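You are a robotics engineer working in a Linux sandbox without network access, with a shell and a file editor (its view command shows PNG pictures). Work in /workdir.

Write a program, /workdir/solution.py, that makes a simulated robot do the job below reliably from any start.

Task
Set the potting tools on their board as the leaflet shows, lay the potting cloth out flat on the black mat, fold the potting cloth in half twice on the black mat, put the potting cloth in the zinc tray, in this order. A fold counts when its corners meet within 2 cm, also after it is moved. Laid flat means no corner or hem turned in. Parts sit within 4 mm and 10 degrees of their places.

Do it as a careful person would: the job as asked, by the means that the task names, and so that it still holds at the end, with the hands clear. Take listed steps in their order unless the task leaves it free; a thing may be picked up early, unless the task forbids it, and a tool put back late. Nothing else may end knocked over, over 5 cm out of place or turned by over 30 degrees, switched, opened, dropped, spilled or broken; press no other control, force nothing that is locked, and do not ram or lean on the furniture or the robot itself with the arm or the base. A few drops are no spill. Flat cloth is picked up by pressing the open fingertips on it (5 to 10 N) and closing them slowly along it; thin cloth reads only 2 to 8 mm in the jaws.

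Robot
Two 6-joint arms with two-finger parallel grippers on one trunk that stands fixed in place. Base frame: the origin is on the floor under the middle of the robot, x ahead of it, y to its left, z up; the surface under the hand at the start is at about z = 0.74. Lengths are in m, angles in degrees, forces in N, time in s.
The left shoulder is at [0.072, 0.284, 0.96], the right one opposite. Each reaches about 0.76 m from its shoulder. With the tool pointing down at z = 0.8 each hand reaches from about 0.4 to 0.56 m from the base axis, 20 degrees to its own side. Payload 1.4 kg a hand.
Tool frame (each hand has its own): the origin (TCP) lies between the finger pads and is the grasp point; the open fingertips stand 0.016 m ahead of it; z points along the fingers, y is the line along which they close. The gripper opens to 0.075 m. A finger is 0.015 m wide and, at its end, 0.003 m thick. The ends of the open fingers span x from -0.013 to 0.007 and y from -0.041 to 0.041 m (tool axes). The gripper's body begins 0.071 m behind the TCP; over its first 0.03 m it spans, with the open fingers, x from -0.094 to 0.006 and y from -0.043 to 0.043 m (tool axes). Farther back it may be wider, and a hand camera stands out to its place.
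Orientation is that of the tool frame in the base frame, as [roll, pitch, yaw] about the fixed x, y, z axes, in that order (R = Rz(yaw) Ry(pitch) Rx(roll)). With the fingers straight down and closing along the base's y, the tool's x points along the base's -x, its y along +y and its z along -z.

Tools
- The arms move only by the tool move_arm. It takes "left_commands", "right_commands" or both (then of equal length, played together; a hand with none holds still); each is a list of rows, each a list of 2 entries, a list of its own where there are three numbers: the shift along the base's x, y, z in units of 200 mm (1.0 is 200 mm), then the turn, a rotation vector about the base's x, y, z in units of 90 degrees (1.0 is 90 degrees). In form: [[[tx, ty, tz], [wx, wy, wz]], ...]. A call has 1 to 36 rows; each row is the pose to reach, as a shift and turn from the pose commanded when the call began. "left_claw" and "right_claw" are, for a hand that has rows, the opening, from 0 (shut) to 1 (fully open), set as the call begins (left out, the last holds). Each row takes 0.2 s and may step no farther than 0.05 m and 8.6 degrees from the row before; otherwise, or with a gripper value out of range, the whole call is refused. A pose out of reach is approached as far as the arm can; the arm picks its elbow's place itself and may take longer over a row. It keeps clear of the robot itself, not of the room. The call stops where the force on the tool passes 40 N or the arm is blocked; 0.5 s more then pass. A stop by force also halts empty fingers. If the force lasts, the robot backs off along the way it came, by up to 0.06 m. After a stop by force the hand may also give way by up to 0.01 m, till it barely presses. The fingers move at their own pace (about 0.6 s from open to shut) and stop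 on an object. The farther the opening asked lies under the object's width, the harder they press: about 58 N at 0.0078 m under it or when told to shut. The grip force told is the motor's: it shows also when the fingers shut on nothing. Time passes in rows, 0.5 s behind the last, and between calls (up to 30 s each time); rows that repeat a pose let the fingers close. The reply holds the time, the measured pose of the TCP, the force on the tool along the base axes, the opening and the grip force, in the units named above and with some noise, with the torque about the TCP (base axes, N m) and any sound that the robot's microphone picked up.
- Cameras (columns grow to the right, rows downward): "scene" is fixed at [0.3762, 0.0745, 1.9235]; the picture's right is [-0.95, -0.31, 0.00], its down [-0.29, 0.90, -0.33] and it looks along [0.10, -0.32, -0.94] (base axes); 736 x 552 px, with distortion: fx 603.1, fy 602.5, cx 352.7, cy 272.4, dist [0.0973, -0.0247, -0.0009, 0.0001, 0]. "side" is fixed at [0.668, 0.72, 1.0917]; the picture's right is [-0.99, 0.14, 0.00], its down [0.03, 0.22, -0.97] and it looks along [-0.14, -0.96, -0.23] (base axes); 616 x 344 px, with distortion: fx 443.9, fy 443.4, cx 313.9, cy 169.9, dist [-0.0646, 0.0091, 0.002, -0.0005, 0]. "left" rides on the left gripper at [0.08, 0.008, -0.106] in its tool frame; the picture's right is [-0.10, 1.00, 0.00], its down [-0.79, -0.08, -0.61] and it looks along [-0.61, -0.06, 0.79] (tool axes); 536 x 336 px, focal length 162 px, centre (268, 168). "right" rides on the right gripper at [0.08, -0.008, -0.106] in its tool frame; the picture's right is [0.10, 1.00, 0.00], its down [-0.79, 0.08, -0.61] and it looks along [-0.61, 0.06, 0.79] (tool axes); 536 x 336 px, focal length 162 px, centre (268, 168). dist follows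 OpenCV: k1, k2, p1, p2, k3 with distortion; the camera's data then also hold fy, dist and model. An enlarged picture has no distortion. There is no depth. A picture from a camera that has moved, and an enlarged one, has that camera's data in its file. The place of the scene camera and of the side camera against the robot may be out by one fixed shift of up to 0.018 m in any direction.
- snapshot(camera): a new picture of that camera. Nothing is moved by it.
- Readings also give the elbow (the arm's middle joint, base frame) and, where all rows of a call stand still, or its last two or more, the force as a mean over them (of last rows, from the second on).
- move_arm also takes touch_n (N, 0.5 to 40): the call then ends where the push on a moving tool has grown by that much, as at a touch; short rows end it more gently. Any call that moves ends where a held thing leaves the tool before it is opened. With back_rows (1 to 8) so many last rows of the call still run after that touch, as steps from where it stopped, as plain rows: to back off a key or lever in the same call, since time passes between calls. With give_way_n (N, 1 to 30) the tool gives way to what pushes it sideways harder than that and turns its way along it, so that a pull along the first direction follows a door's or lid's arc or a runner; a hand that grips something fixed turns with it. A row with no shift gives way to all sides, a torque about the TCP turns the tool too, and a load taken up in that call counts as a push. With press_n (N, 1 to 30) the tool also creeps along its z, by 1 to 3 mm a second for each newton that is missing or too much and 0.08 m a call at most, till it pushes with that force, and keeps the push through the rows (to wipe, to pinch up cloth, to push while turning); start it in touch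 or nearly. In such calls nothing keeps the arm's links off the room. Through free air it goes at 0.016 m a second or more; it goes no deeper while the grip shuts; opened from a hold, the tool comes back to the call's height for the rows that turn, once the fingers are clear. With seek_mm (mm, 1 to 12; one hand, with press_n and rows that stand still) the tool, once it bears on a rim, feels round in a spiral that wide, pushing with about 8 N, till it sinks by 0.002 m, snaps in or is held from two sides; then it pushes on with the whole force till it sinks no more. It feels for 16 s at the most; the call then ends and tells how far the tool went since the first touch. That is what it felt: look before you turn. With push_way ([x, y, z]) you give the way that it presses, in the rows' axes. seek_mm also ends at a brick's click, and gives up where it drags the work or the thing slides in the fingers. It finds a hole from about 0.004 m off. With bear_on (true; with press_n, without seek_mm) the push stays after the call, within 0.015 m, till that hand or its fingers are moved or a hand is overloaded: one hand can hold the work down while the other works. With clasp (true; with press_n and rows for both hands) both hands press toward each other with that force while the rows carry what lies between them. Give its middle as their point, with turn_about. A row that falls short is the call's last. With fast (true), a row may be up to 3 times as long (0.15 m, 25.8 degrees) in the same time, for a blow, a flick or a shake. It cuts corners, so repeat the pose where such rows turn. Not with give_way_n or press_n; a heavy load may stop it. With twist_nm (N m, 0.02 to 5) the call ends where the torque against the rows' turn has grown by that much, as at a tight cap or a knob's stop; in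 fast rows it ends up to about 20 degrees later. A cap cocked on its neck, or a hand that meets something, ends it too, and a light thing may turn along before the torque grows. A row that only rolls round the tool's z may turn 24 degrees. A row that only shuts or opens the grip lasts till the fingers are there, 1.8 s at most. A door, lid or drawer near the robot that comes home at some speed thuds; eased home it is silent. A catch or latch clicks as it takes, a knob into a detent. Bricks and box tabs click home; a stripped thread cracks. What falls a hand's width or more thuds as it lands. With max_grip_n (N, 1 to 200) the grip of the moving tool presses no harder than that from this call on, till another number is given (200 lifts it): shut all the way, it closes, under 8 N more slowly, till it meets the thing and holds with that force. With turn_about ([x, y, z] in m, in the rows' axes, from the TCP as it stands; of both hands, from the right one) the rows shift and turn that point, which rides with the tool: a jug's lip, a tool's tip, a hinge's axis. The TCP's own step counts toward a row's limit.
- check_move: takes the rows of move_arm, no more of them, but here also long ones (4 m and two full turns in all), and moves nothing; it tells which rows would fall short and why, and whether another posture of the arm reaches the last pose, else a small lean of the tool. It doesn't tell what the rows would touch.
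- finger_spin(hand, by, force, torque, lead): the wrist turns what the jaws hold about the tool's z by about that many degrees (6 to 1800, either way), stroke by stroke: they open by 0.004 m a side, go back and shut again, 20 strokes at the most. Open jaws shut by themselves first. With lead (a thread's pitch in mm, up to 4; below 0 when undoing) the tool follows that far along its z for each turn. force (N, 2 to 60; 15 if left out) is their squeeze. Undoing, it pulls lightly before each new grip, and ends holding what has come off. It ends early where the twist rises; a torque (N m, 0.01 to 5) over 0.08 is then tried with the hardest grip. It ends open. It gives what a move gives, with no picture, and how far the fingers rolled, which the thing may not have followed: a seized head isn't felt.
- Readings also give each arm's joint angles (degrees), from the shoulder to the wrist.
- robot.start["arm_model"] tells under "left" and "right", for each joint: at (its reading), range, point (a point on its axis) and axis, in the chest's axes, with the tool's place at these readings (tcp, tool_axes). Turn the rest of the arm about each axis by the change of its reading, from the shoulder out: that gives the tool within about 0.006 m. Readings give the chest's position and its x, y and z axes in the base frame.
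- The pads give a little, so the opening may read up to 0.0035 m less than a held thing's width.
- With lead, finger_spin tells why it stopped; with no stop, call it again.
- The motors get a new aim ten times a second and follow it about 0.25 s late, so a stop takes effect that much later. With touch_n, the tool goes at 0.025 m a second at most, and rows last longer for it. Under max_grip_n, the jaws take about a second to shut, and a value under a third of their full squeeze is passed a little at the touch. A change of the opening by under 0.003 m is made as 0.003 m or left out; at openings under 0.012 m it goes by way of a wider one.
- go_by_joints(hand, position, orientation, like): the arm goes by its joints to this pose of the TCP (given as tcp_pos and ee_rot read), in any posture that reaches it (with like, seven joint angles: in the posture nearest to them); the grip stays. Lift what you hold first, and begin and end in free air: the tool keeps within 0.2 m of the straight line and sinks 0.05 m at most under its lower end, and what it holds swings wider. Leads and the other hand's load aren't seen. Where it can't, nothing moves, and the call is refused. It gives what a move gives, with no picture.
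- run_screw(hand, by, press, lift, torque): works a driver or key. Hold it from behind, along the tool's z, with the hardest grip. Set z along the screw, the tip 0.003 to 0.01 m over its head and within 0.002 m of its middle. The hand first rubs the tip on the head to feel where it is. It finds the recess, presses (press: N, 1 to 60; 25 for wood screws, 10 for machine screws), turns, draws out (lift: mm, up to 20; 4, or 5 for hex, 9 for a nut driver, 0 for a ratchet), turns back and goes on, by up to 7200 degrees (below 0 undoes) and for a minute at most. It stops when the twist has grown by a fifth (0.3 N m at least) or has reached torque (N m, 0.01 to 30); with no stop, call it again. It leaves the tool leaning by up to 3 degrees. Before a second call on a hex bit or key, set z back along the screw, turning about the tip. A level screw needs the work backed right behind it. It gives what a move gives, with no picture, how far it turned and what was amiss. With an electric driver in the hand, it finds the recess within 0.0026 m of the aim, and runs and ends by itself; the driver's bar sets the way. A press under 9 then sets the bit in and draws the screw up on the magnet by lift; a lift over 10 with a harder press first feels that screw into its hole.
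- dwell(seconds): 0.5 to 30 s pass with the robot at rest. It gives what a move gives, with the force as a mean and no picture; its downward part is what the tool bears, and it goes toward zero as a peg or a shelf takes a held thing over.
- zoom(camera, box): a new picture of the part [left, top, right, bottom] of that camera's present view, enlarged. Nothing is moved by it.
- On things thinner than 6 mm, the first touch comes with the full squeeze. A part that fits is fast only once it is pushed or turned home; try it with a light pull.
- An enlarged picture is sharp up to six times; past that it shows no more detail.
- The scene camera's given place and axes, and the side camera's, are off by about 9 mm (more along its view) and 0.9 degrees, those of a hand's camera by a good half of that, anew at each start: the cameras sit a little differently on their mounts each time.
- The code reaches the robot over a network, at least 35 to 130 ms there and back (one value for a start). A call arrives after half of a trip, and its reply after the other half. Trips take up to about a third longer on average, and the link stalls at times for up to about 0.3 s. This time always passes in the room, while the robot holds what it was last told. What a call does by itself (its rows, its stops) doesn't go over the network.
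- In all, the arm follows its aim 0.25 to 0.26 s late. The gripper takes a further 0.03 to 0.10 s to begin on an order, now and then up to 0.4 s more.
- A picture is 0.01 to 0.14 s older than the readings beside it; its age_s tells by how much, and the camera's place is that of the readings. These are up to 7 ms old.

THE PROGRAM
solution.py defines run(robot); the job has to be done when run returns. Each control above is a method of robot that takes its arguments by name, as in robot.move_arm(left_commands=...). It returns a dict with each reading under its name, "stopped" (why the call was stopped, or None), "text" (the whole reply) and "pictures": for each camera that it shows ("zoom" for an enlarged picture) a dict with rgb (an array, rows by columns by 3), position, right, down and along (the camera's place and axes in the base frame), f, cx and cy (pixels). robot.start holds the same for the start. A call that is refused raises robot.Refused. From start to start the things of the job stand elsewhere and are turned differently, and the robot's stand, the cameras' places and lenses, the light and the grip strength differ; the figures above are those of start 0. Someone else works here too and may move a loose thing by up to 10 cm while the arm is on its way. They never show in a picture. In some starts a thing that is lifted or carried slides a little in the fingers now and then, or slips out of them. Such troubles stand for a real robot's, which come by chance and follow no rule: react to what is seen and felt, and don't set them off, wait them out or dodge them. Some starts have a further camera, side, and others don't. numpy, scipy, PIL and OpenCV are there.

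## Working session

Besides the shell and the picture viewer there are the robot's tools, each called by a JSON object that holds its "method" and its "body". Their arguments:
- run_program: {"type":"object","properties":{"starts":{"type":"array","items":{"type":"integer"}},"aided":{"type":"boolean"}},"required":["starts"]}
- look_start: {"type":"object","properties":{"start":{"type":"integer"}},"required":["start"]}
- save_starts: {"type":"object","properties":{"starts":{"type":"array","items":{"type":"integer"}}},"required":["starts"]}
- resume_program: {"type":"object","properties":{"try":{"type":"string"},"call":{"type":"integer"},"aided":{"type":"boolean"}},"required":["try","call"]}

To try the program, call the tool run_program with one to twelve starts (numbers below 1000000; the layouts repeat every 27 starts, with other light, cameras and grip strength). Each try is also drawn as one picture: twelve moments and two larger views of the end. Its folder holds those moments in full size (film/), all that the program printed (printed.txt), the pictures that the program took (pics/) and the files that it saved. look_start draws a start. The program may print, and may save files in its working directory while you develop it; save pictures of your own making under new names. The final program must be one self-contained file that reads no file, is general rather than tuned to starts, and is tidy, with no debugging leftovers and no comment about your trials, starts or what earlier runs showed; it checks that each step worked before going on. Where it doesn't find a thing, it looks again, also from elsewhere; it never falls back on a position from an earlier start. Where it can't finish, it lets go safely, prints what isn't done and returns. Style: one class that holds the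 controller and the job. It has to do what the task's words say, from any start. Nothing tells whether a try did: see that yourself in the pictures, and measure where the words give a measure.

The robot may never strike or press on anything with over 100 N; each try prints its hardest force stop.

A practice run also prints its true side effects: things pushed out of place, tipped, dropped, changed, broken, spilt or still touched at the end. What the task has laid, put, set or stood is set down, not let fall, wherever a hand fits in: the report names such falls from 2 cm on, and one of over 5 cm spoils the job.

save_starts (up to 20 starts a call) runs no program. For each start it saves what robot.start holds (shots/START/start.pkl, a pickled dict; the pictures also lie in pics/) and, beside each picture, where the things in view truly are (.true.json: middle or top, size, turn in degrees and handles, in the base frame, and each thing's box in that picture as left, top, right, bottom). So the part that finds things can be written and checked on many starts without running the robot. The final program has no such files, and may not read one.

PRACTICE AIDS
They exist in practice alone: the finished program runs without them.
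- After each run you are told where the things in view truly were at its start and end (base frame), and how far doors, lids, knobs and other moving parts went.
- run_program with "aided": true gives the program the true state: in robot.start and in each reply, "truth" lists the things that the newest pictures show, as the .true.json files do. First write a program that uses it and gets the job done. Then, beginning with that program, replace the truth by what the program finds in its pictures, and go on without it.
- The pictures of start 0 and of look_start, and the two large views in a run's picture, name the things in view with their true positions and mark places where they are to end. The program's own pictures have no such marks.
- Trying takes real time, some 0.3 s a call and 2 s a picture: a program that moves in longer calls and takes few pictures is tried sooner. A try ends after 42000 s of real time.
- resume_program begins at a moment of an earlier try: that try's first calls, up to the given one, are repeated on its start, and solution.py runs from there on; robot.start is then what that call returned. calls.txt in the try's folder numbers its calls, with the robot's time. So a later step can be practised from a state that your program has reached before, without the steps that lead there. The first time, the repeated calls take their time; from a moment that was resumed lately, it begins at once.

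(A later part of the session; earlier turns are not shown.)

```bash
cd /workdir && cat > sm.py <<'EOF'
import sys,re,glob
for d in sys.argv[1:]:
    o=[];run=[]
    def flush():
        if run: o.append('S%d[%s>%s]'%(len(run),run[0],run[-1]));run.clear()
    for l in open(d+'/dev.txt'):
        if l.startswith('SMOOTH'):
            m=re.match(r'SMOOTH (\d+)_smooth share (\S+) flaw (\d+) astray (\d+) (\[.*?\]) (\[.*?\]) (\[.*?\]) (\[.*?\])',l);v=[max(map(abs,eval(m[k]))) for k in (5,6,7)]+[.7*max(eval(m[8]))]
            run.append('%s%s'%('mnsd'[v.index(max(v))],m[3]))
        elif l.startswith('ROUND'):
            flush();m=re.match(r'ROUND (\d+)_round share (\S+) (.*?) open',l);o.append('R%d:%s'%(int(m[1]),m[2].lstrip('0')))
        elif l.startswith('CHECKPOINT'): flush();o.append('<%s %s>'%(l.split()[1],l.split()[-1].split('.')[0]))
    flush();print(d[-9:],' '.join(o))
EOF
python sm.py runs/045_* | cut -c1-1300
```

```text
5_start10 <items 743> R0:.19 R1:.48 R2:.49 R3:.53 R4:.64 R5:.60 R6:.59 R7:.74 R8:.78 R9:.81 R10:.77 R11:.77 R12:.78 R13:.79 R14:.76 S6[s31>m4] <flat 1852> S3[s48>m4] <flat 1936> <fold1 1985> <strip 2034> <fold2 2088>
5_start18 <items 994> R0:.18 R1:.55 R2:.70 R3:.83 R4:.85 R5:.72 S7[m36>m32] R13:.98 S8[m38>m32] R22:1.00 S7[m37>m31] R30:1.00 S7[s51>m31] R38:1.00 S6[m33>m32] R45:1.00 S7[s35>m32] R53:1.00 S7[s36>m30] R61:1.00 S11[s58>m31] R73:1.00 S8[s54>m32] R82:1.00 S9[m39>m30] R92:1.00 S14[s61>s44] R107:.91 S10[s41>m30] R118:1.00 R119:.77 S8[s53>s47] R128:.90 R129:.68 S10[s39>m27] R140:1.00 S7[m32>m29] R148:1.00 S8[m58>m32] R157:1.00 S8[m34>m33] R166:1.00 S8[m33>m30] R175:1.00 S10[m32>m29] R186:1.01 S8[m31>m29] R195:1.00 S8[m32>m30] R204:1.00 S9[m35>m28] R214:1.00 S7[m34>m30] R222:1.00 S9[s39>m29] R232:1.00 R233:.83 R234:.69 R235:.80 R236:.75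 R237:.78 R238:.72 R239:.81 R240:.76 R241:.76 S13[m47>m21] R255:1.01 R256:.80 R257:.69 S9[s46>m20] R267:1.01 R268:.84 S8[s62>m23] R277:1.01 S14[s55>m22] R292:1.01 S9[m25>m22] R302:1.01 R303:.71 R304:.32 R305:.31 R306:.65 S7[s40>m5] <flat 9465> <fold1 9512> <strip 9566> <fold2 9618>
5_start19 <items 878> R0:.19 R1:.58 R2:.58 R3:.58 R4:.77 R5:.68 R6:.66 R7:.42 R8:.44 R9:.64 R10:.49 R11:.83 R12:.21 R13:.26 R14:.47 R15:.49 S8[s35>s13] R24:.97 S7[s28>s5] <flat 2387> <fold1 2437> <strip 2539> <fold2 2593>
5_start21 <items 684> R0:.18 R1:.49 R2:.79 R3:.88 S5[s22>n6] <flat 1031> <fold1 1087> <strip 1133> <fold2 1181>
5_start24 <items 1010> R0:.15 R1:.36 R2:.84 S3[s47>s6] <flat 1280> <fold1 1334> <strip 1392> <fold2 1440>
5_start25 <items 1246> R0:.19 R1:.29 R2:.65 R3:.45 R4:.39 R5:.46 R6:.47 R7:.47 S6[m50>n6] <flat 2005> <fold1 2053> <strip 2099> <fold2 2150>
5_start29 <items 913> R0:.17 S7[s53>s44] R8:.93 S13[s65>m14] R22:1.01 R23:.76 S8[s54>m16] R32:1.02 R33:.77 R34:.81 R35:.82 R36:.79 R37:.80 R38:.84 R39:.76 S9[m60>m55] R49:.90 R50:.86 R51:.87 R52:.79 R53:.82 R54:.83 S7[s46>m5] <flat 3071> <fold1 3122> <strip 3174> <fold2 3228> R88:.28 R89:.37 R90:.57 S9[s70>d9] <flat 3900> <fold1 3950> <strip 4019> <fold2 4067> R127:.30 R128:.52 R129:.45 R130:.42 R131:.46 R132:.51 S9[m34>m20] R142:1.01 S8[m23>m18] R151:.99 S7[s28>m18] R159:1.02 S10[s28>m18] R170:1.01 S5[s22>n6] <flat 5641> <fold1 5692> <strip 5769> <fold2 5825>
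5_start31 <items 1190> R0:.19 R1:.26 R2:.26 R3:.36 R4:.79 R5:.64 S11[n41>s10] <flat 1859> S11[m11>m11] R30:1.01 S6[s38>s7] <flat 2264> S3[s7>m6] <flat 2329> S1[s7>s7] <flat 2353> S1[m6>m6] <flat 2378> S1[s7>s7] <flat 2402> S1[m6>m6] <flat 2426> S1[m6>m6] <flat 2450> S1[m6>m6] <flat 2475> S1[m6>m6] <flat 2499> S1[m6>m6] <flat 2524> S1[s7>s7] <flat 2548> S1[s7>s7] <flat 2572> S1[m6>m6] <flat 2597> S1[s7>s7] <flat 2621> S1[m6>m6] <flat 2646>
```

```bash
cd /workdir && python vv.py 5 340 $(ls runs/045_start10/v_*round.pkl | head -15)
```

```text
(no output)
```

View /workdir/tmp/m.png

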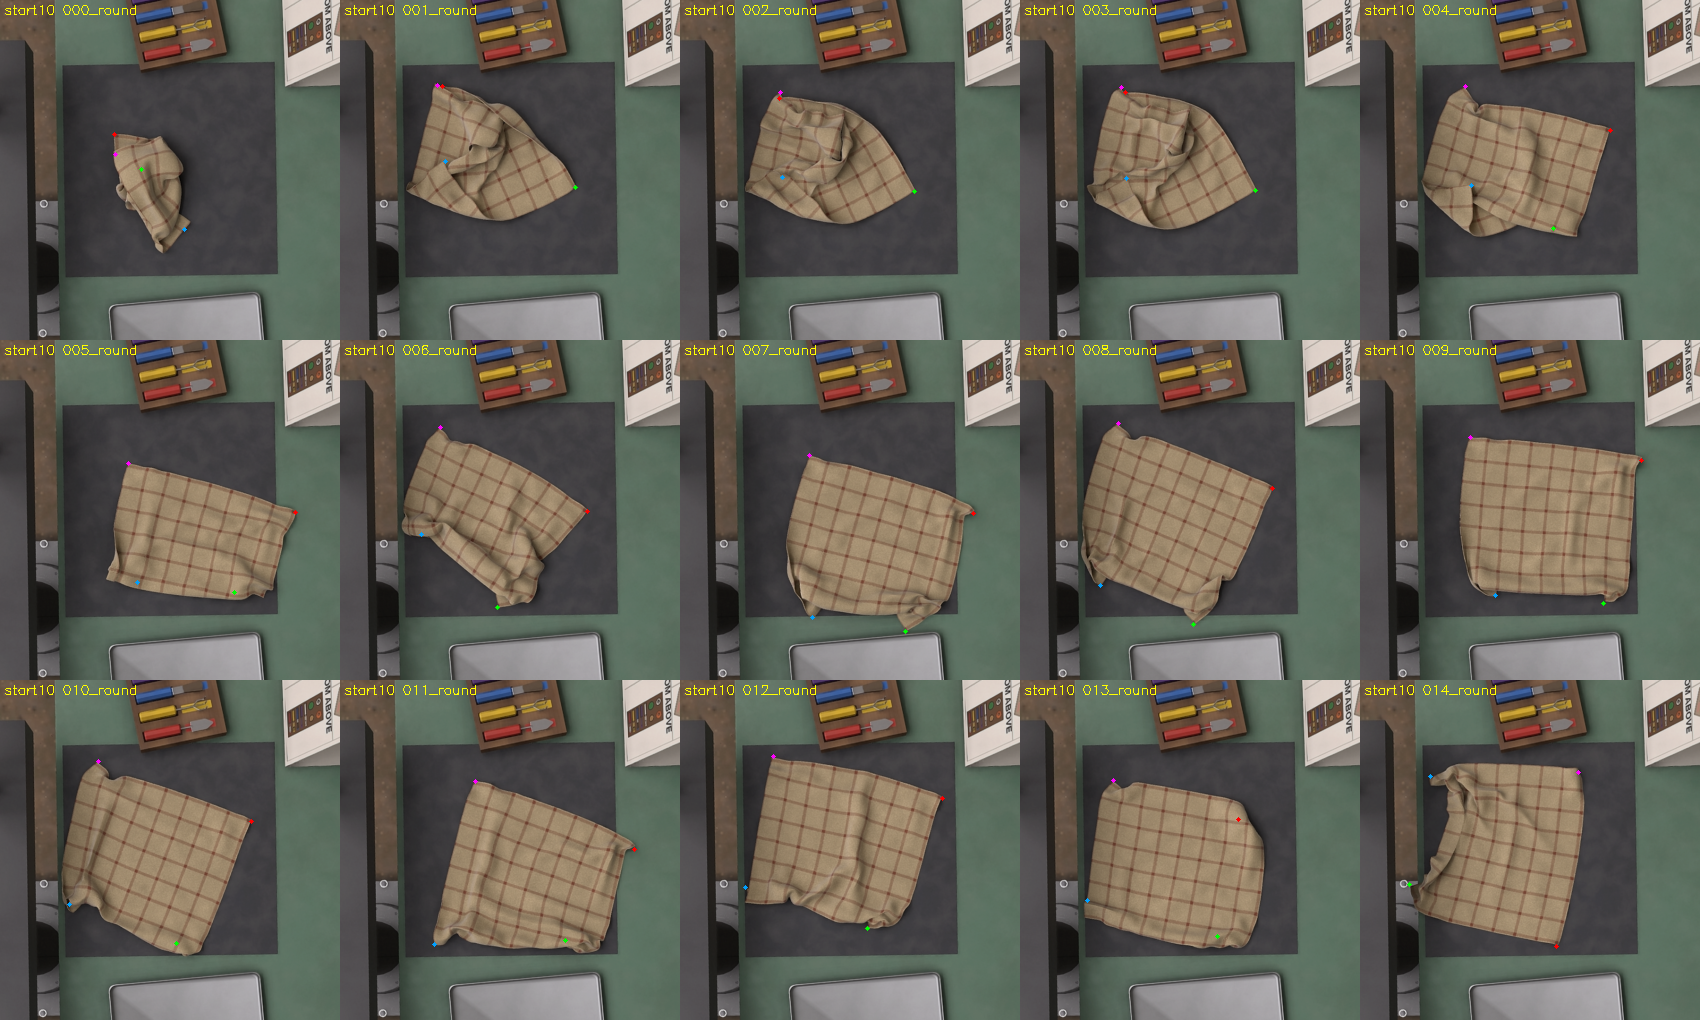

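```bash
cd /workdir && python - <<'EOF'
exec(open('ed.py').read())
sub('vv.py',"        cv2.putText(im,f.split","""        for p in V.d.get('marks',[]):
            q=(p[:2]-V.origin)/PLAN_STEP*k;cv2.circle(im,(int(q[0]),int(size-q[1])),6,(255,255,255),1)
        cv2.putText(im,f.split""")
EOF
python vv.py 6 300 $(ls runs/045_start19/v_*round.pkl | head -16) $(ls runs/045_start25/v_*round.pkl)
```

```text
(no output)
```

View /workdir/tmp/m.png

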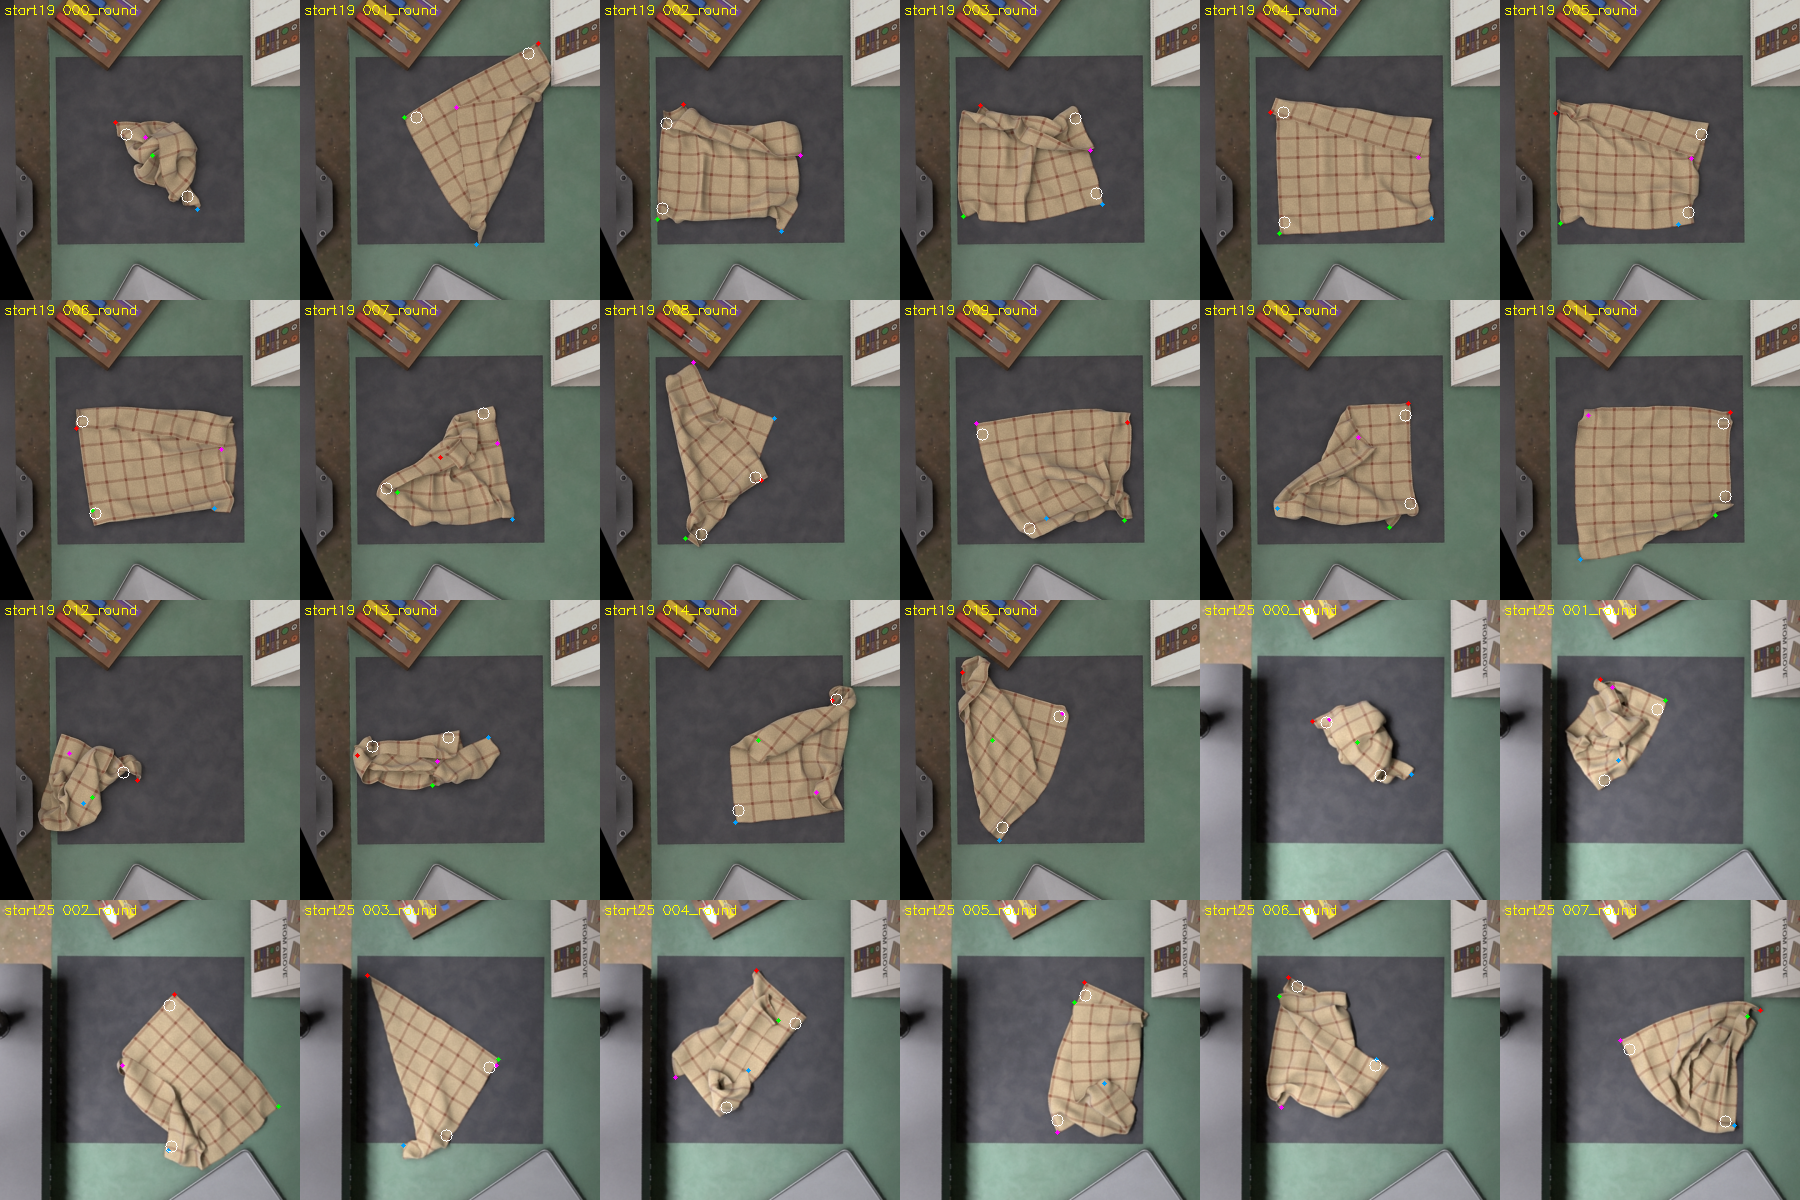

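```bash
cd /workdir && cat > vc.py <<'EOF'
# corner close-ups: vc.py cols file:k ...   (k true corner number or * for all)
exec(open('vv.py').read().split("if __name__")[0])
cols=int(sys.argv[1]);ims=[]
for a in sys.argv[2:]:
    f,ks=a.split(':');f=glob.glob(f)[0];V=vload(f)
    for k in (range(4) if ks=='*' else map(int,ks)):
        c=V.C[k,:2]+V.off;g=np.arange(-.06,.06,.0005);P=np.stack(np.meshgrid(c[0]+g,c[1]-g),-1)
        im=np.clip(sample(V.rgb,(P-V.origin)/PLAN_STEP)*(215/np.percentile(V.rgb[V.mask>0],99)),0,255).astype(np.uint8);cv2.circle(im,(120,120),2,(0,200,255),-1)
        cv2.putText(im,'%s %s c%d z%d'%(f.split('/')[-2][9:],f.split('/')[-1][2:9],k,V.C[k,2]*1e3-742),(4,14),0,.45,(255,255,0));ims.append(im)
W=Image.new('RGB',(cols*240,-(-len(ims)//cols)*240))
for i,im in enumerate(ims): W.paste(Image.fromarray(im),(i%cols*240,i//cols*240))
W.save('tmp/m.png')
EOF
R=runs/045_start; python vc.py 7 $(for n in 002 003 004 005 006 008 013 022 030 053 082 255 277 302; do echo "${R}18/v_${n}*:2"; done) "${R}29/v_022*:*" "${R}29/v_142*:*" "${R}29/v_048*:*" "${R}19/v_031*:03"
```

```text
(no output)
```

View /workdir/tmp/m.png

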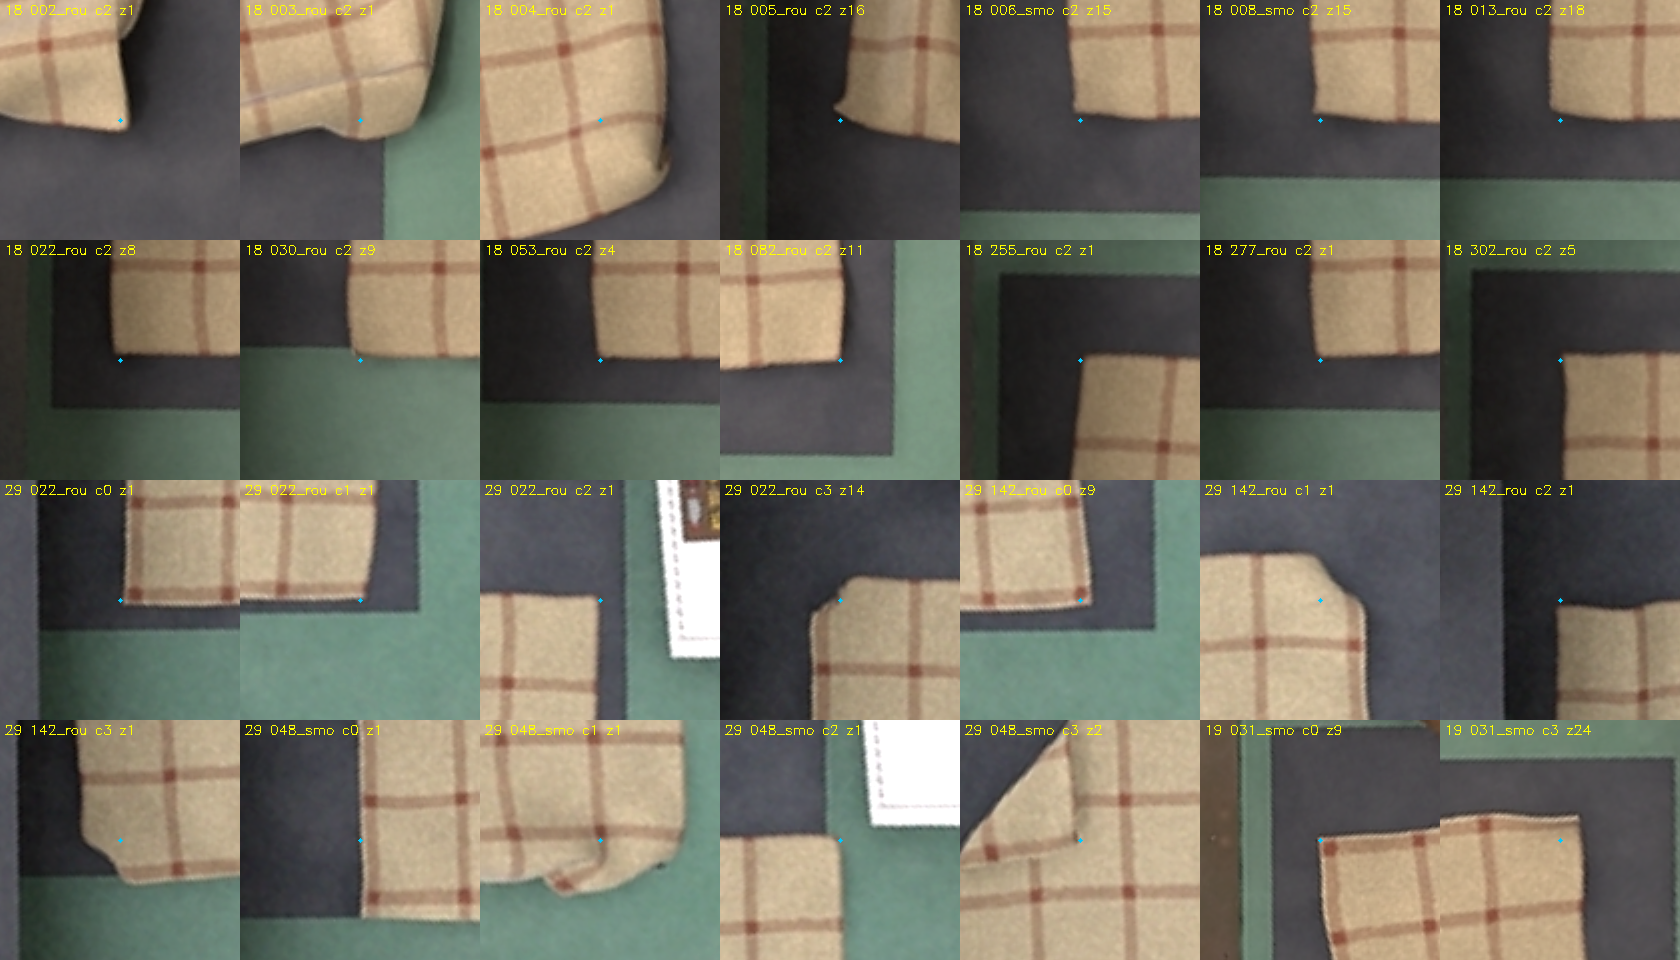

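```bash
cd /workdir && R=runs/045_start; python vc.py 7 $(for n in 002 003 004 005 006 008 013 014 022 030 053 082 255 302; do echo "${R}18/v_${n}*:1"; done); grep -vE "^(SMOOTH|   stroke|   again)" runs/045_start18/dev.txt | sed -n '/ROUND 004/,/ROUND 030/p' | cut -c1-170
```

```text
ROUND 004_round share 0.85 {'left': '1.0', 'right': '0.0'} open 0.84 tshort [53, 39, 172, 87] z [1, 1, 1, 1] t 1260 n 840
   moved left [ 3. -2.] own 1.0
   pinch left lean 28 0.0022 [[-4, -1, 6], [-2, 0, 5], [-3, 0, 5]]
   moved right [-16.  25.] own 0.0
   [stop] 863 stopped in row 3 (right hand): the held thing left the tool; the comma
   pinch right lean 8 0.0 [[-1, 0, 3], [0, 0, 0], [-2, -2, 0]]
   moved right [ 46. -13.] own 0.1
   [stop] 878 stopped in row 3 (right hand): the held thing left the tool; the comma
   pinch right lean 0 0.0 [[-2, 0, 2], [-3, 0, -2], [-4, -1, -2]]
   moved right [-33.  12.] own 0.0
   pinch right lean 8 0.0022 [[-2, 1, 3], [-1, -1, -1], [-4, -5, -1]]
   stretch 0.267 -> 0.297 0.274 0.0022 0.0022
   flip -0.125 -1
   lay way 99 cost 0.13 16.3 drag 0.07 len 0.35 [array([0.487, 0.346]), array([0.231, 0.303])]
   board share 0.96 [ 0.  -0.1]
ROUND 005_round share 0.72 {'left': '1.0', 'right': '1.0'} open 0.70 tshort [86, 24, 140, 11] z [5, 6, 16, 3] t 1362 n 903
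   moved left [-4. -1.] own 1.0
   pinch left lean 0 0.0022 [[9, 1, 7], [9, 1, -1], [8, -1, -1]]
   moved right [-1.  0.] own 1.0
   pinch right lean 40 0.0025 [[-2, -2, 4], [-3, 0, -2], [-1, 3, -2]]
   stretch 0.208 -> 0.328 0.292 0.0022 0.0025
   flip 0.156 1
   lay way -1 cost 0.11 7.3 drag 0.035 len 0.35 [array([0.606, 0.283]), array([0.604, 0.014])]
   board share 0.96 [0.  0.2]
   tray moved [ 0.  -2.5]
   board share 0.97 [-0.  -0.3]
   board share 0.96 [0.  0.1]
   board share 0.98 [-0.   0.1]
   tray moved [0.  2.5]
   board share 0.98 [ 0. -0.]
   tray moved [ 0.  -2.5]
   board share 0.98 [-0.1  0. ]
   board share 0.98 [-0.  -0.1]
ROUND 013_round share 0.98 {'left': '1.0', 'right': '1.0'} open 0.99 tshort [6, 38, 44, 7] z [2, 1, 18, 3] t 1551 n 1017
   moved left [-1. -1.] own 1.0
   pinch left lean 28 0.0025 [[1, 0, 4], [0, 1, 0], [3, 0, 1]]
   moved right [13. 26.] own 1.0
   pinch right lean 36 0.0029 [[0, 1, 3], [-1, 2, -1], [2, 1, -1]]
   stretch 0.265 -> 0.325 0.281 0.0025 0.0029
   flip 0.182 1
   lay way -1 cost 0.11 5.4 drag 0.035 len 0.35 [array([0.607, 0.266]), array([0.604, 0.011])]
   board share 0.97 [0.1 0. ]
   board share 0.96 [-0.1  0. ]
   board share 0.96 [0.1 0. ]
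   tray moved [0. 0.]
   board share 0.96 [-0. -0.]
   board share 0.95 [0. 0.]
   board share 0.96 [0.  0.1]
   tray moved [ 0.  -2.5]
   board share 0.98 [-0.  -0.2]
   board share 0.94 [-0.   0.1]
ROUND 022_round share 1.00 {'left': '1.0', 'right': '1.0'} open 1.00 tshort [10, 40, 37, 3] z [1, 1, 8, 1] t 1764 n 1147
   moved left [-4.  1.] own 1.0
   pinch left lean 4 0.0025 [[1, -1, 2], [0, -1, -1], [0, 0, -1]]
   moved right [ 7. 18.] own 1.0
   pinch right lean 24 0.0022 [[1, 1, 6], [-1, 0, -1], [0, 2, 0]]
   stretch 0.271 -> 0.331 0.297 0.0025 0.0022
   flip 0.179 1
   lay way -1 cost 0.11 6.4 drag 0.035 len 0.35 [array([0.606, 0.287]), array([0.604, 0.01 ])]
   board share 0.97 [0.  0.1]
   board share 0.97 [0. 0.]
   board share 0.97 [-0.1 -0.1]
   board share 0.98 [ 0. -0.]
   tray moved [0.  2.5]
   board share 0.97 [0.  0.1]
   tray moved [ 0.  -2.5]
   board share 0.97 [0. 0.]
   board share 0.96 [-0. -0.]
   tray moved [-2.5  0. ]
ROUND 030_round share 1.00 {'left': '1.0', 'right': '0.5'} open 1.00 tshort [8, 38, 37, 12] z [7, 1, 9, 20] t 1954 n 1255
```

View /workdir/tmp/m.png

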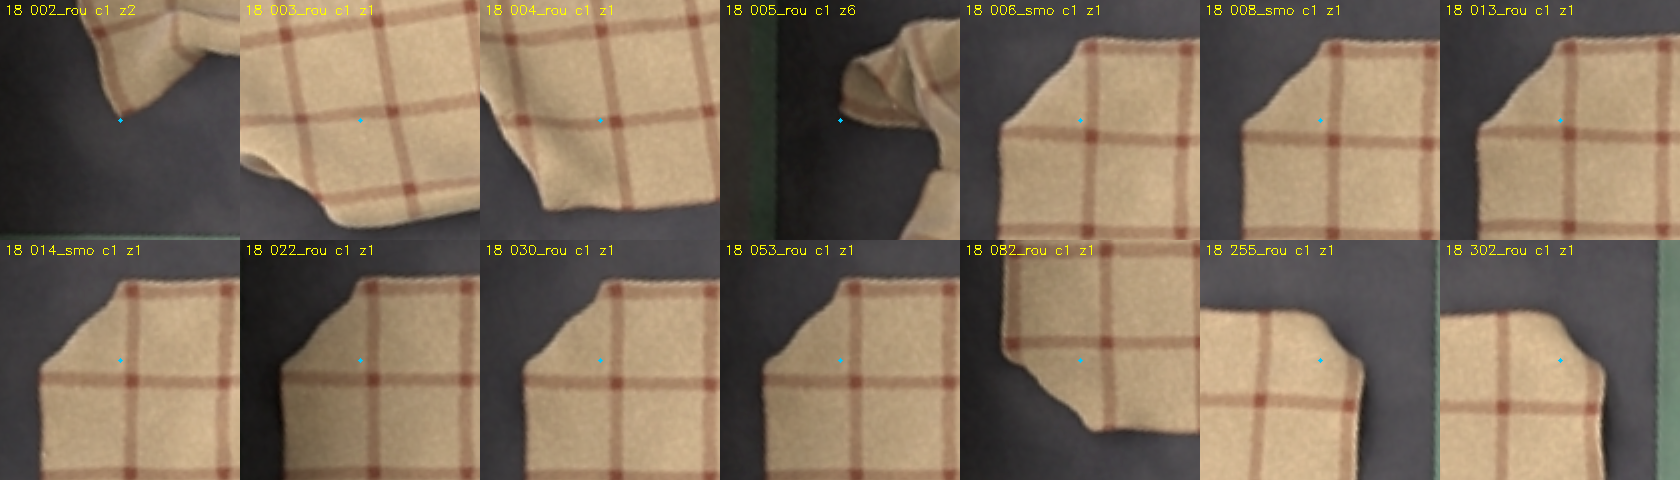

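```bash
cd /workdir && cat exp/q3.py; ls runs | grep -E "^04[0-3]"; cut -c1-200 runs/043*/dev.txt | head -70; ls runs/04[123]*/ | tr '\n' ' ' | cut -c1-1500
```

```text
L=HALF_SIDE
C=[(-.24,.2),(-.22,.18),(-.14,.15),(-.105,.129),(-.065,.094),(-.02,.035),(0,.008)]
V=[('drag',[(C,.03),([(.04,.008)],.03),([(.08,.008)],.03)]),
 ('jerk',[(C,.03),([(.08,.008)],.1)]),
 ('fast',[(C[:1],.03),([(-.1,.16),(0,.08),(.06,.012)],.14)]),
 ('fast2',[(C[:1],.03),([(-.12,.12),(-.02,.03),(0.0,.008)],.14)]),
 ('nodrag',[([(-.17,.2),(-.17,.165),(-.14,.15),(-.1,.11),(-.025,.03),(0,.008)],.03)]),
 ('closedlow',[([(s,z+dz/2,0,dz) for (s,z),dz in zip(C,(.1,.1,.1,.09,.08,.05,0))],.03)]),
 ('openlow',[([(s,z+dz/2,0,-dz) for (s,z),dz in zip(C,(.1,.1,.1,.09,.08,.05,0))],.03)]),
 ('wiggle',[([(s,z,w) for (s,z),w in zip(C,(0,0,.03,-.03,.03,-.03,0))],.03)]),
 ('pump',[(C[:5],.03),([(-.06,.13),(-.05,.09),(-.04,.13),(-.03,.09),(-.02,.13),(-.01,.09)],.04),([(.04,.035),(.06,.008)],.03)]),
 ('toclosed',[([(s,z,-(s+.1)*.6) for (s,z) in C],.03)]),
 ('toopen',[([(s,z,(s+.1)*.6) for (s,z) in C],.03)]),
 ('taut',[([(s,z,0,0,.015) for (s,z) in C],.03)]),
 ('slack',[([(s,z,0,0,e) for (s,z),e in zip(C,(-.02,-.02,-.02,-.02,-.02,-.01,0))],.03)]),
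 ]
def run(robot):
    j=restore(robot)
    guarded(body,j);times(j)
def body(j):
    v,st=j.arrange_strip(j.closed);p=j.second_folds(v,st)[0];g=p.grip;poses=g.poses
    def rel(tag):
        j.robot.snapshot(camera='left');C=true_corners(j)+np.r_[offset(j),0];m=(j.tip('left')+j.tip('right'))/2
        log('  ',tag,'s %d z %d'%((m[:2]-end)@p.way*1e3,(m[2]-MAT_Z)*1e3),[[int((c-m)[:2]@p.way*1e3),int((c-m)[:2]@g.u*1e3),int((c[2]-.742)*1e3)] for c in C[[0,3,2,1]]],'MAX %d'%max(misfit(j).values()))
    end=p.middle+p.way*(HALF_SIDE/2-RIDGE)
    for h,T in poses.items(): j.travel(h,shifted(T,.06*UP),FOLD_GAP,still=2)
    shifts={h:j.cloth_shift(h,v,apply(T,FINGERTIP)[:2]) for h,T in poses.items()}
    j.pinch({h:shifted(T,lift_to(shifts[h],0.)) for h,T in poses.items()},FOLD_GAP,.012,.003);rel('pinched')
    def go(route,step=.03):
        route=[(*r,0,0,0)[:5] for r in route]
        R={h:[np.r_[end+s*p.way+(w+SIDE[h]*(math.sqrt(g.reach**2-dz**2/4)+e))*g.u,MAT_Z+z+SIDE[h]*dz/2] for s,z,w,dz,e in route] for h in HANDS}
        plans,c=j.plan_routes({h:j.where(h) for h in HANDS},R,{h:[turn(math.asin(r[3]/2/g.reach)*np.cross(lift_to(g.u,0.),UP))@poses[h][:3,:3] for r in route] for h in HANDS},creased=True)
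        if c>=50: return log('no plan',c)
        if step>.05:
            plans={h:[min(plans[h],key=lambda T:norm(apply(T,FINGERTIP)-x)) for x in R[h]] for h in HANDS};t=j.reading['clock']
            j.play({h:list(j.angles_for(h,np.array(plans[h]))[0]) for h in HANDS},fast=True);log('   took %.1f'%(j.reading['clock']-t))
        else: j.follow(plans,step,free=False)
    go([((g.middle-end)@p.way,.22,(g.middle-end)@g.u)])
    for name,parts in V:
        go([(-.1,.21)])
        for route,step in parts: go(route,step);rel(name)
    j.release_crease(HANDS);v=folded_view(j,'fold2')
040_start1
041_start1
042_start1
043_start1
restored /workdir/runs/040_start1/ck_754.pkl 0.0006572595368400385
   board share 0.92 [-0.  -0.1]
   tray score 1.94 [0. 0.]
STRIP 000_strip share 0.514 flaw 2 [380, 190, 380, 191] [2, 2, 2, 1] 1 facing -131 here 1.5/1.2 best 0.9/0.8 swing 29 by [-0.014 -0.04 ] {'03': [-1, -3, -1], '12': [-2, 1, -2]}
   stroke left [-47. -77.   0.] 19 [[0, 0, 5], [0, 0, 5], [-44, -69, 6]]
   board share 0.92 [0. 0.]
   tray score 1.94 [0. 0.]
STRIP 001_strip share 0.513 flaw 2 [379, 190, 380, 190] [2, 1, 2, 2] 1 facing -115 here 1.0/0.7 best 0.8/0.8 swing 20 by [ 0.007 -0.035] {'03': [1, -3, -1], '12': [-2, 0, -1]}
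   shift left [-3.6  1.1] 0.99 known 0.69
   shift right [1.6 0.6] 0.99 known 0.83
   pinch left lean 24 0.0055 [[2, -2, 7], [2, -2, 5], [0, -1, 5]]
   pinch right lean 24 0.0036 [[2, 2, 7], [1, 1, 5], [1, 0, 5]]
   pinched s -59 z 17 [[-167, 89, 2], [-167, 87, 1], [166, 87, 2], [167, 88, 4]] MAX 3
   drag s 0 z 13 [[-165, 97, 3], [-162, 96, 2], [-160, 99, 1], [-142, 106, 1]] MAX 25
   drag s 38 z 14 [[-163, 99, 3], [-161, 98, 2], [-158, 101, 1], [-140, 108, 1]] MAX 25
   drag s 80 z 13 [[-166, 94, 3], [-163, 93, 2], [-161, 95, 1], [-144, 103, 1]] MAX 24
   jerk s -1 z 12 [[-166, 95, 3], [-165, 93, 1], [-163, 97, 1], [-143, 103, 1]] MAX 25
   took 1.3
   jerk s 83 z 12 [[-165, 90, 3], [-164, 89, 1], [-161, 92, 1], [-141, 99, 1]] MAX 26
   fast s -240 z 200 [[3, 93, 27], [13, 91, 25], [15, 96, 25], [23, 94, 33]] MAX 21
   took 2.3
   fast s 64 z 12 [[-161, 97, 2], [-159, 96, 1], [-155, 102, 1], [-136, 106, 1]] MAX 27
   fast2 s -239 z 200 [[7, 94, 27], [16, 91, 25], [19, 95, 25], [27, 93, 32]] MAX 21
   took 1.9
   fast2 s 2 z 10 [[-166, 88, 3], [-167, 87, 1], [-158, 93, 1], [-144, 95, 1]] MAX 24
   nodrag s 0 z 12 [[-155, 104, 1], [-133, 108, 2], [-130, 111, 1], [-117, 108, 1]] MAX 38
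   closedlow s 0 z 12 [[-92, 124, 1], [-70, 104, 9], [0, 117, 3], [7, 87, 1]] MAX 80
   openlow s 0 z 13 [[-145, 10, 1], [-120, -3, 1], [-127, -14, 1], [-101, -4, 1]] MAX 46
   wiggle s -1 z 13 [[-166, 87, 4], [-161, 87, 1], [-154, 87, 1], [-138, 89, 1]] MAX 28
   pump s -65 z 94 [[-125, 91, 3], [-122, 90, 1], [-117, 94, 1], [-95, 96, 1]] MAX 30
   pump s -10 z 88 [[-85, 101, 4], [-83, 100, 1], [-79, 103, 1], [-58, 104, 1]] MAX 28
   pump s 61 z 12 [[-162, 98, 4], [-160, 98, 1], [-155, 102, 1], [-134, 104, 1]] MAX 29
   toclosed s 1 z 12 [[-161, 104, 3], [-156, 105, 1], [-147, 114, 1], [-130, 114, 1]] MAX 32
   toopen s -1 z 12 [[-166, 82, 5], [-163, 76, 1], [-159, 78, 1], [-141, 77, 1]] MAX 25
   taut s 1 z 16 [[-169, 87, 4], [-169, 86, 1], [-164, 89, 1], [-141, 91, 1]] MAX 29
   slack s -1 z 11 [[-166, 95, 3], [-164, 94, 1], [-153, 103, 1], [-137, 102, 1]] MAX 30
   board share 0.92 [0. 0.]
   tray score 1.94 [0. 0.]
FOLD 004_fold2 share 0.261 {'01': [29, -6, -2], '02': [15, 2, -2], '03': [1, -1, -2], '12': [-14, 8, 0], '13': [-28, 5, 0], '23': [-14, -3, 0]} top 0.767 t 1442 n 851
real {'snapshot': 19, 'zoom': 3, 'go_by_joints': 14, 'move_arm': 455, 'move_armP': 41} cpu 16
runs/041_start1/: calls.txt ck_854.pkl dev.txt f_000.png f_001.png f_002.png f_003.png f_004.png f_005.png f_006.png f_007.png film film.png pics printed.txt solution.py v_000_strip.pkl v_001_strip.pkl v_002_near.pkl v_003_near.pkl v_004_fold2.pkl v_005_tray.pkl v_006_tray.pkl  runs/042_start1/: calls.txt dev.txt f_000.png f_001.png f_002.png f_003.png f_004.png f_005.png f_006.png f_007.png f_008.png f_009.png f_010.png f_011.png film film.png pics printed.txt solution.py v_000_strip.pkl v_001_strip.pkl v_002_near.pkl v_003_near.pkl v_004_fold2.pkl  runs/043_start1/: calls.txt dev.txt film film.png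 pics printed.txt solution.py v_000_strip.pkl v_001_strip.pkl v_002_near.pkl v_003_near.pkl v_004_fold2.pkl 
```

```bash
cd /workdir && cat mf.py; python mf.py 4 330 0 runs/042_start1/f_*.png; grep -E "^  " runs/042_start1/dev.txt | tail -14 | cut -c1-150
```

```text
import sys,cv2,numpy as np
cols,h=int(sys.argv[1]),int(sys.argv[2]);crop=float(sys.argv[3])
I=[cv2.imread(f) for f in sys.argv[4:]]
I=[i[:,int(i.shape[1]*(1-crop)/2):int(i.shape[1]*(1+crop)/2)] for i in I];w=int(I[0].shape[1]*h/I[0].shape[0])
I=[cv2.resize(i,(w,h),interpolation=cv2.INTER_CUBIC) for i in I];I+=[0*I[0]]*(-len(I)%cols)
M=np.vstack([np.hstack(I[k:k+cols]) for k in range(0,len(I),cols)]);cv2.imwrite('tmp/m.png',(255*(M/255)**.7).astype(np.uint8))
   7 z 16 [[-160, 98, 2], [-131, 105, 1], [-151, 98, 1], [-159, 96, 1]] MAX 30
   up z 224 [[11, 83, 49], [31, 96, 67], [31, 90, 49], [20, 83, 46]] MAX 30
   0 z 198 [[-4, 92, 27], [18, 93, 40], [17, 92, 26], [3, 89, 26]] MAX 26
   1 z 187 [[-6, 77, 10], [8, 78, 20], [3, 77, 7], [0, 74, 7]] MAX 18
   2 z 166 [[11, 94, 1], [30, 94, 5], [35, 92, 1], [31, 86, 1]] MAX 24
   3 z 148 [[49, 91, 1], [67, 91, 3], [72, 89, 2], [67, 83, 1]] MAX 23
   4 z 128 [[71, 88, 1], [88, 89, 6], [93, 85, 5], [89, 81, 3]] MAX 22
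   5 z 94 [[103, 88, 1], [120, 88, 7], [125, 85, 6], [120, 80, 4]] MAX 22
   6 z 34 [[148, 81, 1], [161, 81, 7], [169, 76, 7], [165, 72, 4]] MAX 22
   7 z 17 [[146, 89, 1], [157, 90, 7], [165, 87, 7], [160, 81, 4]] MAX 20
   laid z 17 [[146, 89, 1], [157, 90, 7], [165, 87, 7], [160, 81, 4]] MAX 20
   laid z 18 [[131, 104, 1], [154, 98, 6], [159, 95, 5], [154, 95, 1]] MAX 30
   board share 0.92 [0. 0.]
   tray score 1.94 [0. 0.]Traceback (most recent call last):
  File "/workdir/mf.py", line 5, in <module>
    I=[cv2.resize(i,(w,h),interpolation=cv2.INTER_CUBIC) for i in I];I+=[0*I[0]]*(-len(I)%cols)
       ~~~~~~~~~~^^^^^^^^^^^^^^^^^^^^^^^^^^^^^^^^^^^^^^^
cv2.error: OpenCV(4.12.0) /io/opencv/modules/imgproc/src/resize.cpp:4208: error: (-215:Assertion failed) !ssize.empty() in function 'resize'
```

View /workdir/tmp/m.png

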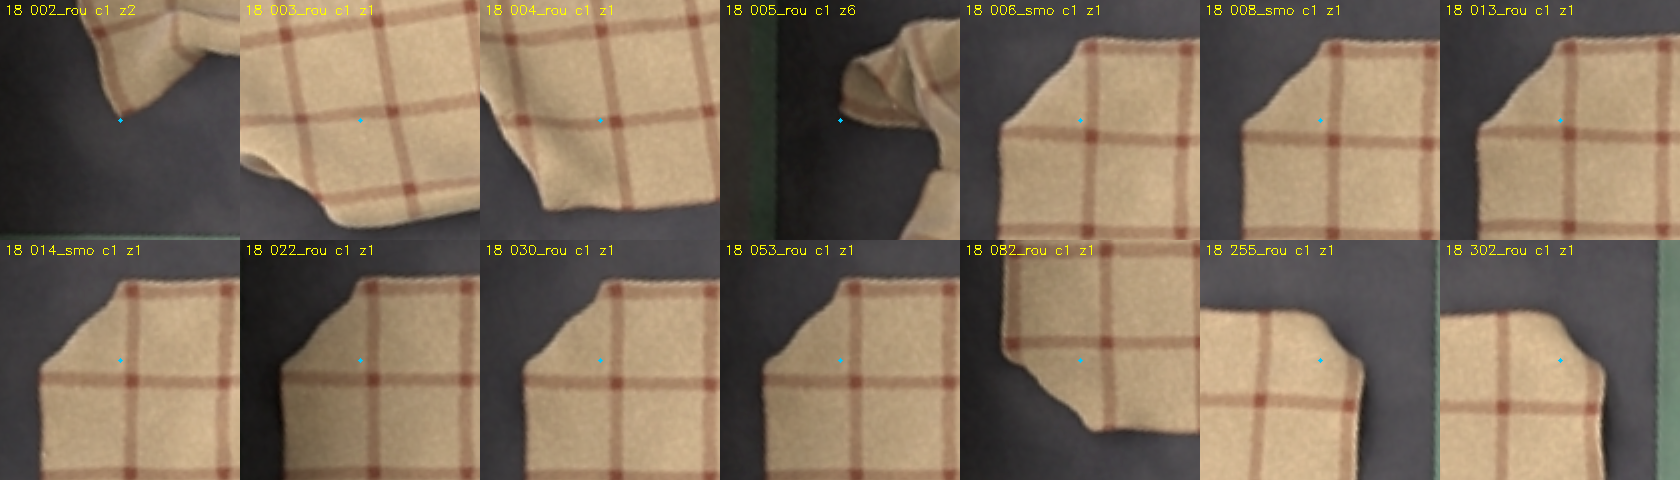

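```bash
cd /workdir && python mf.py 4 300 1 runs/042_start1/f_*.png
```

```text
(no output)
```

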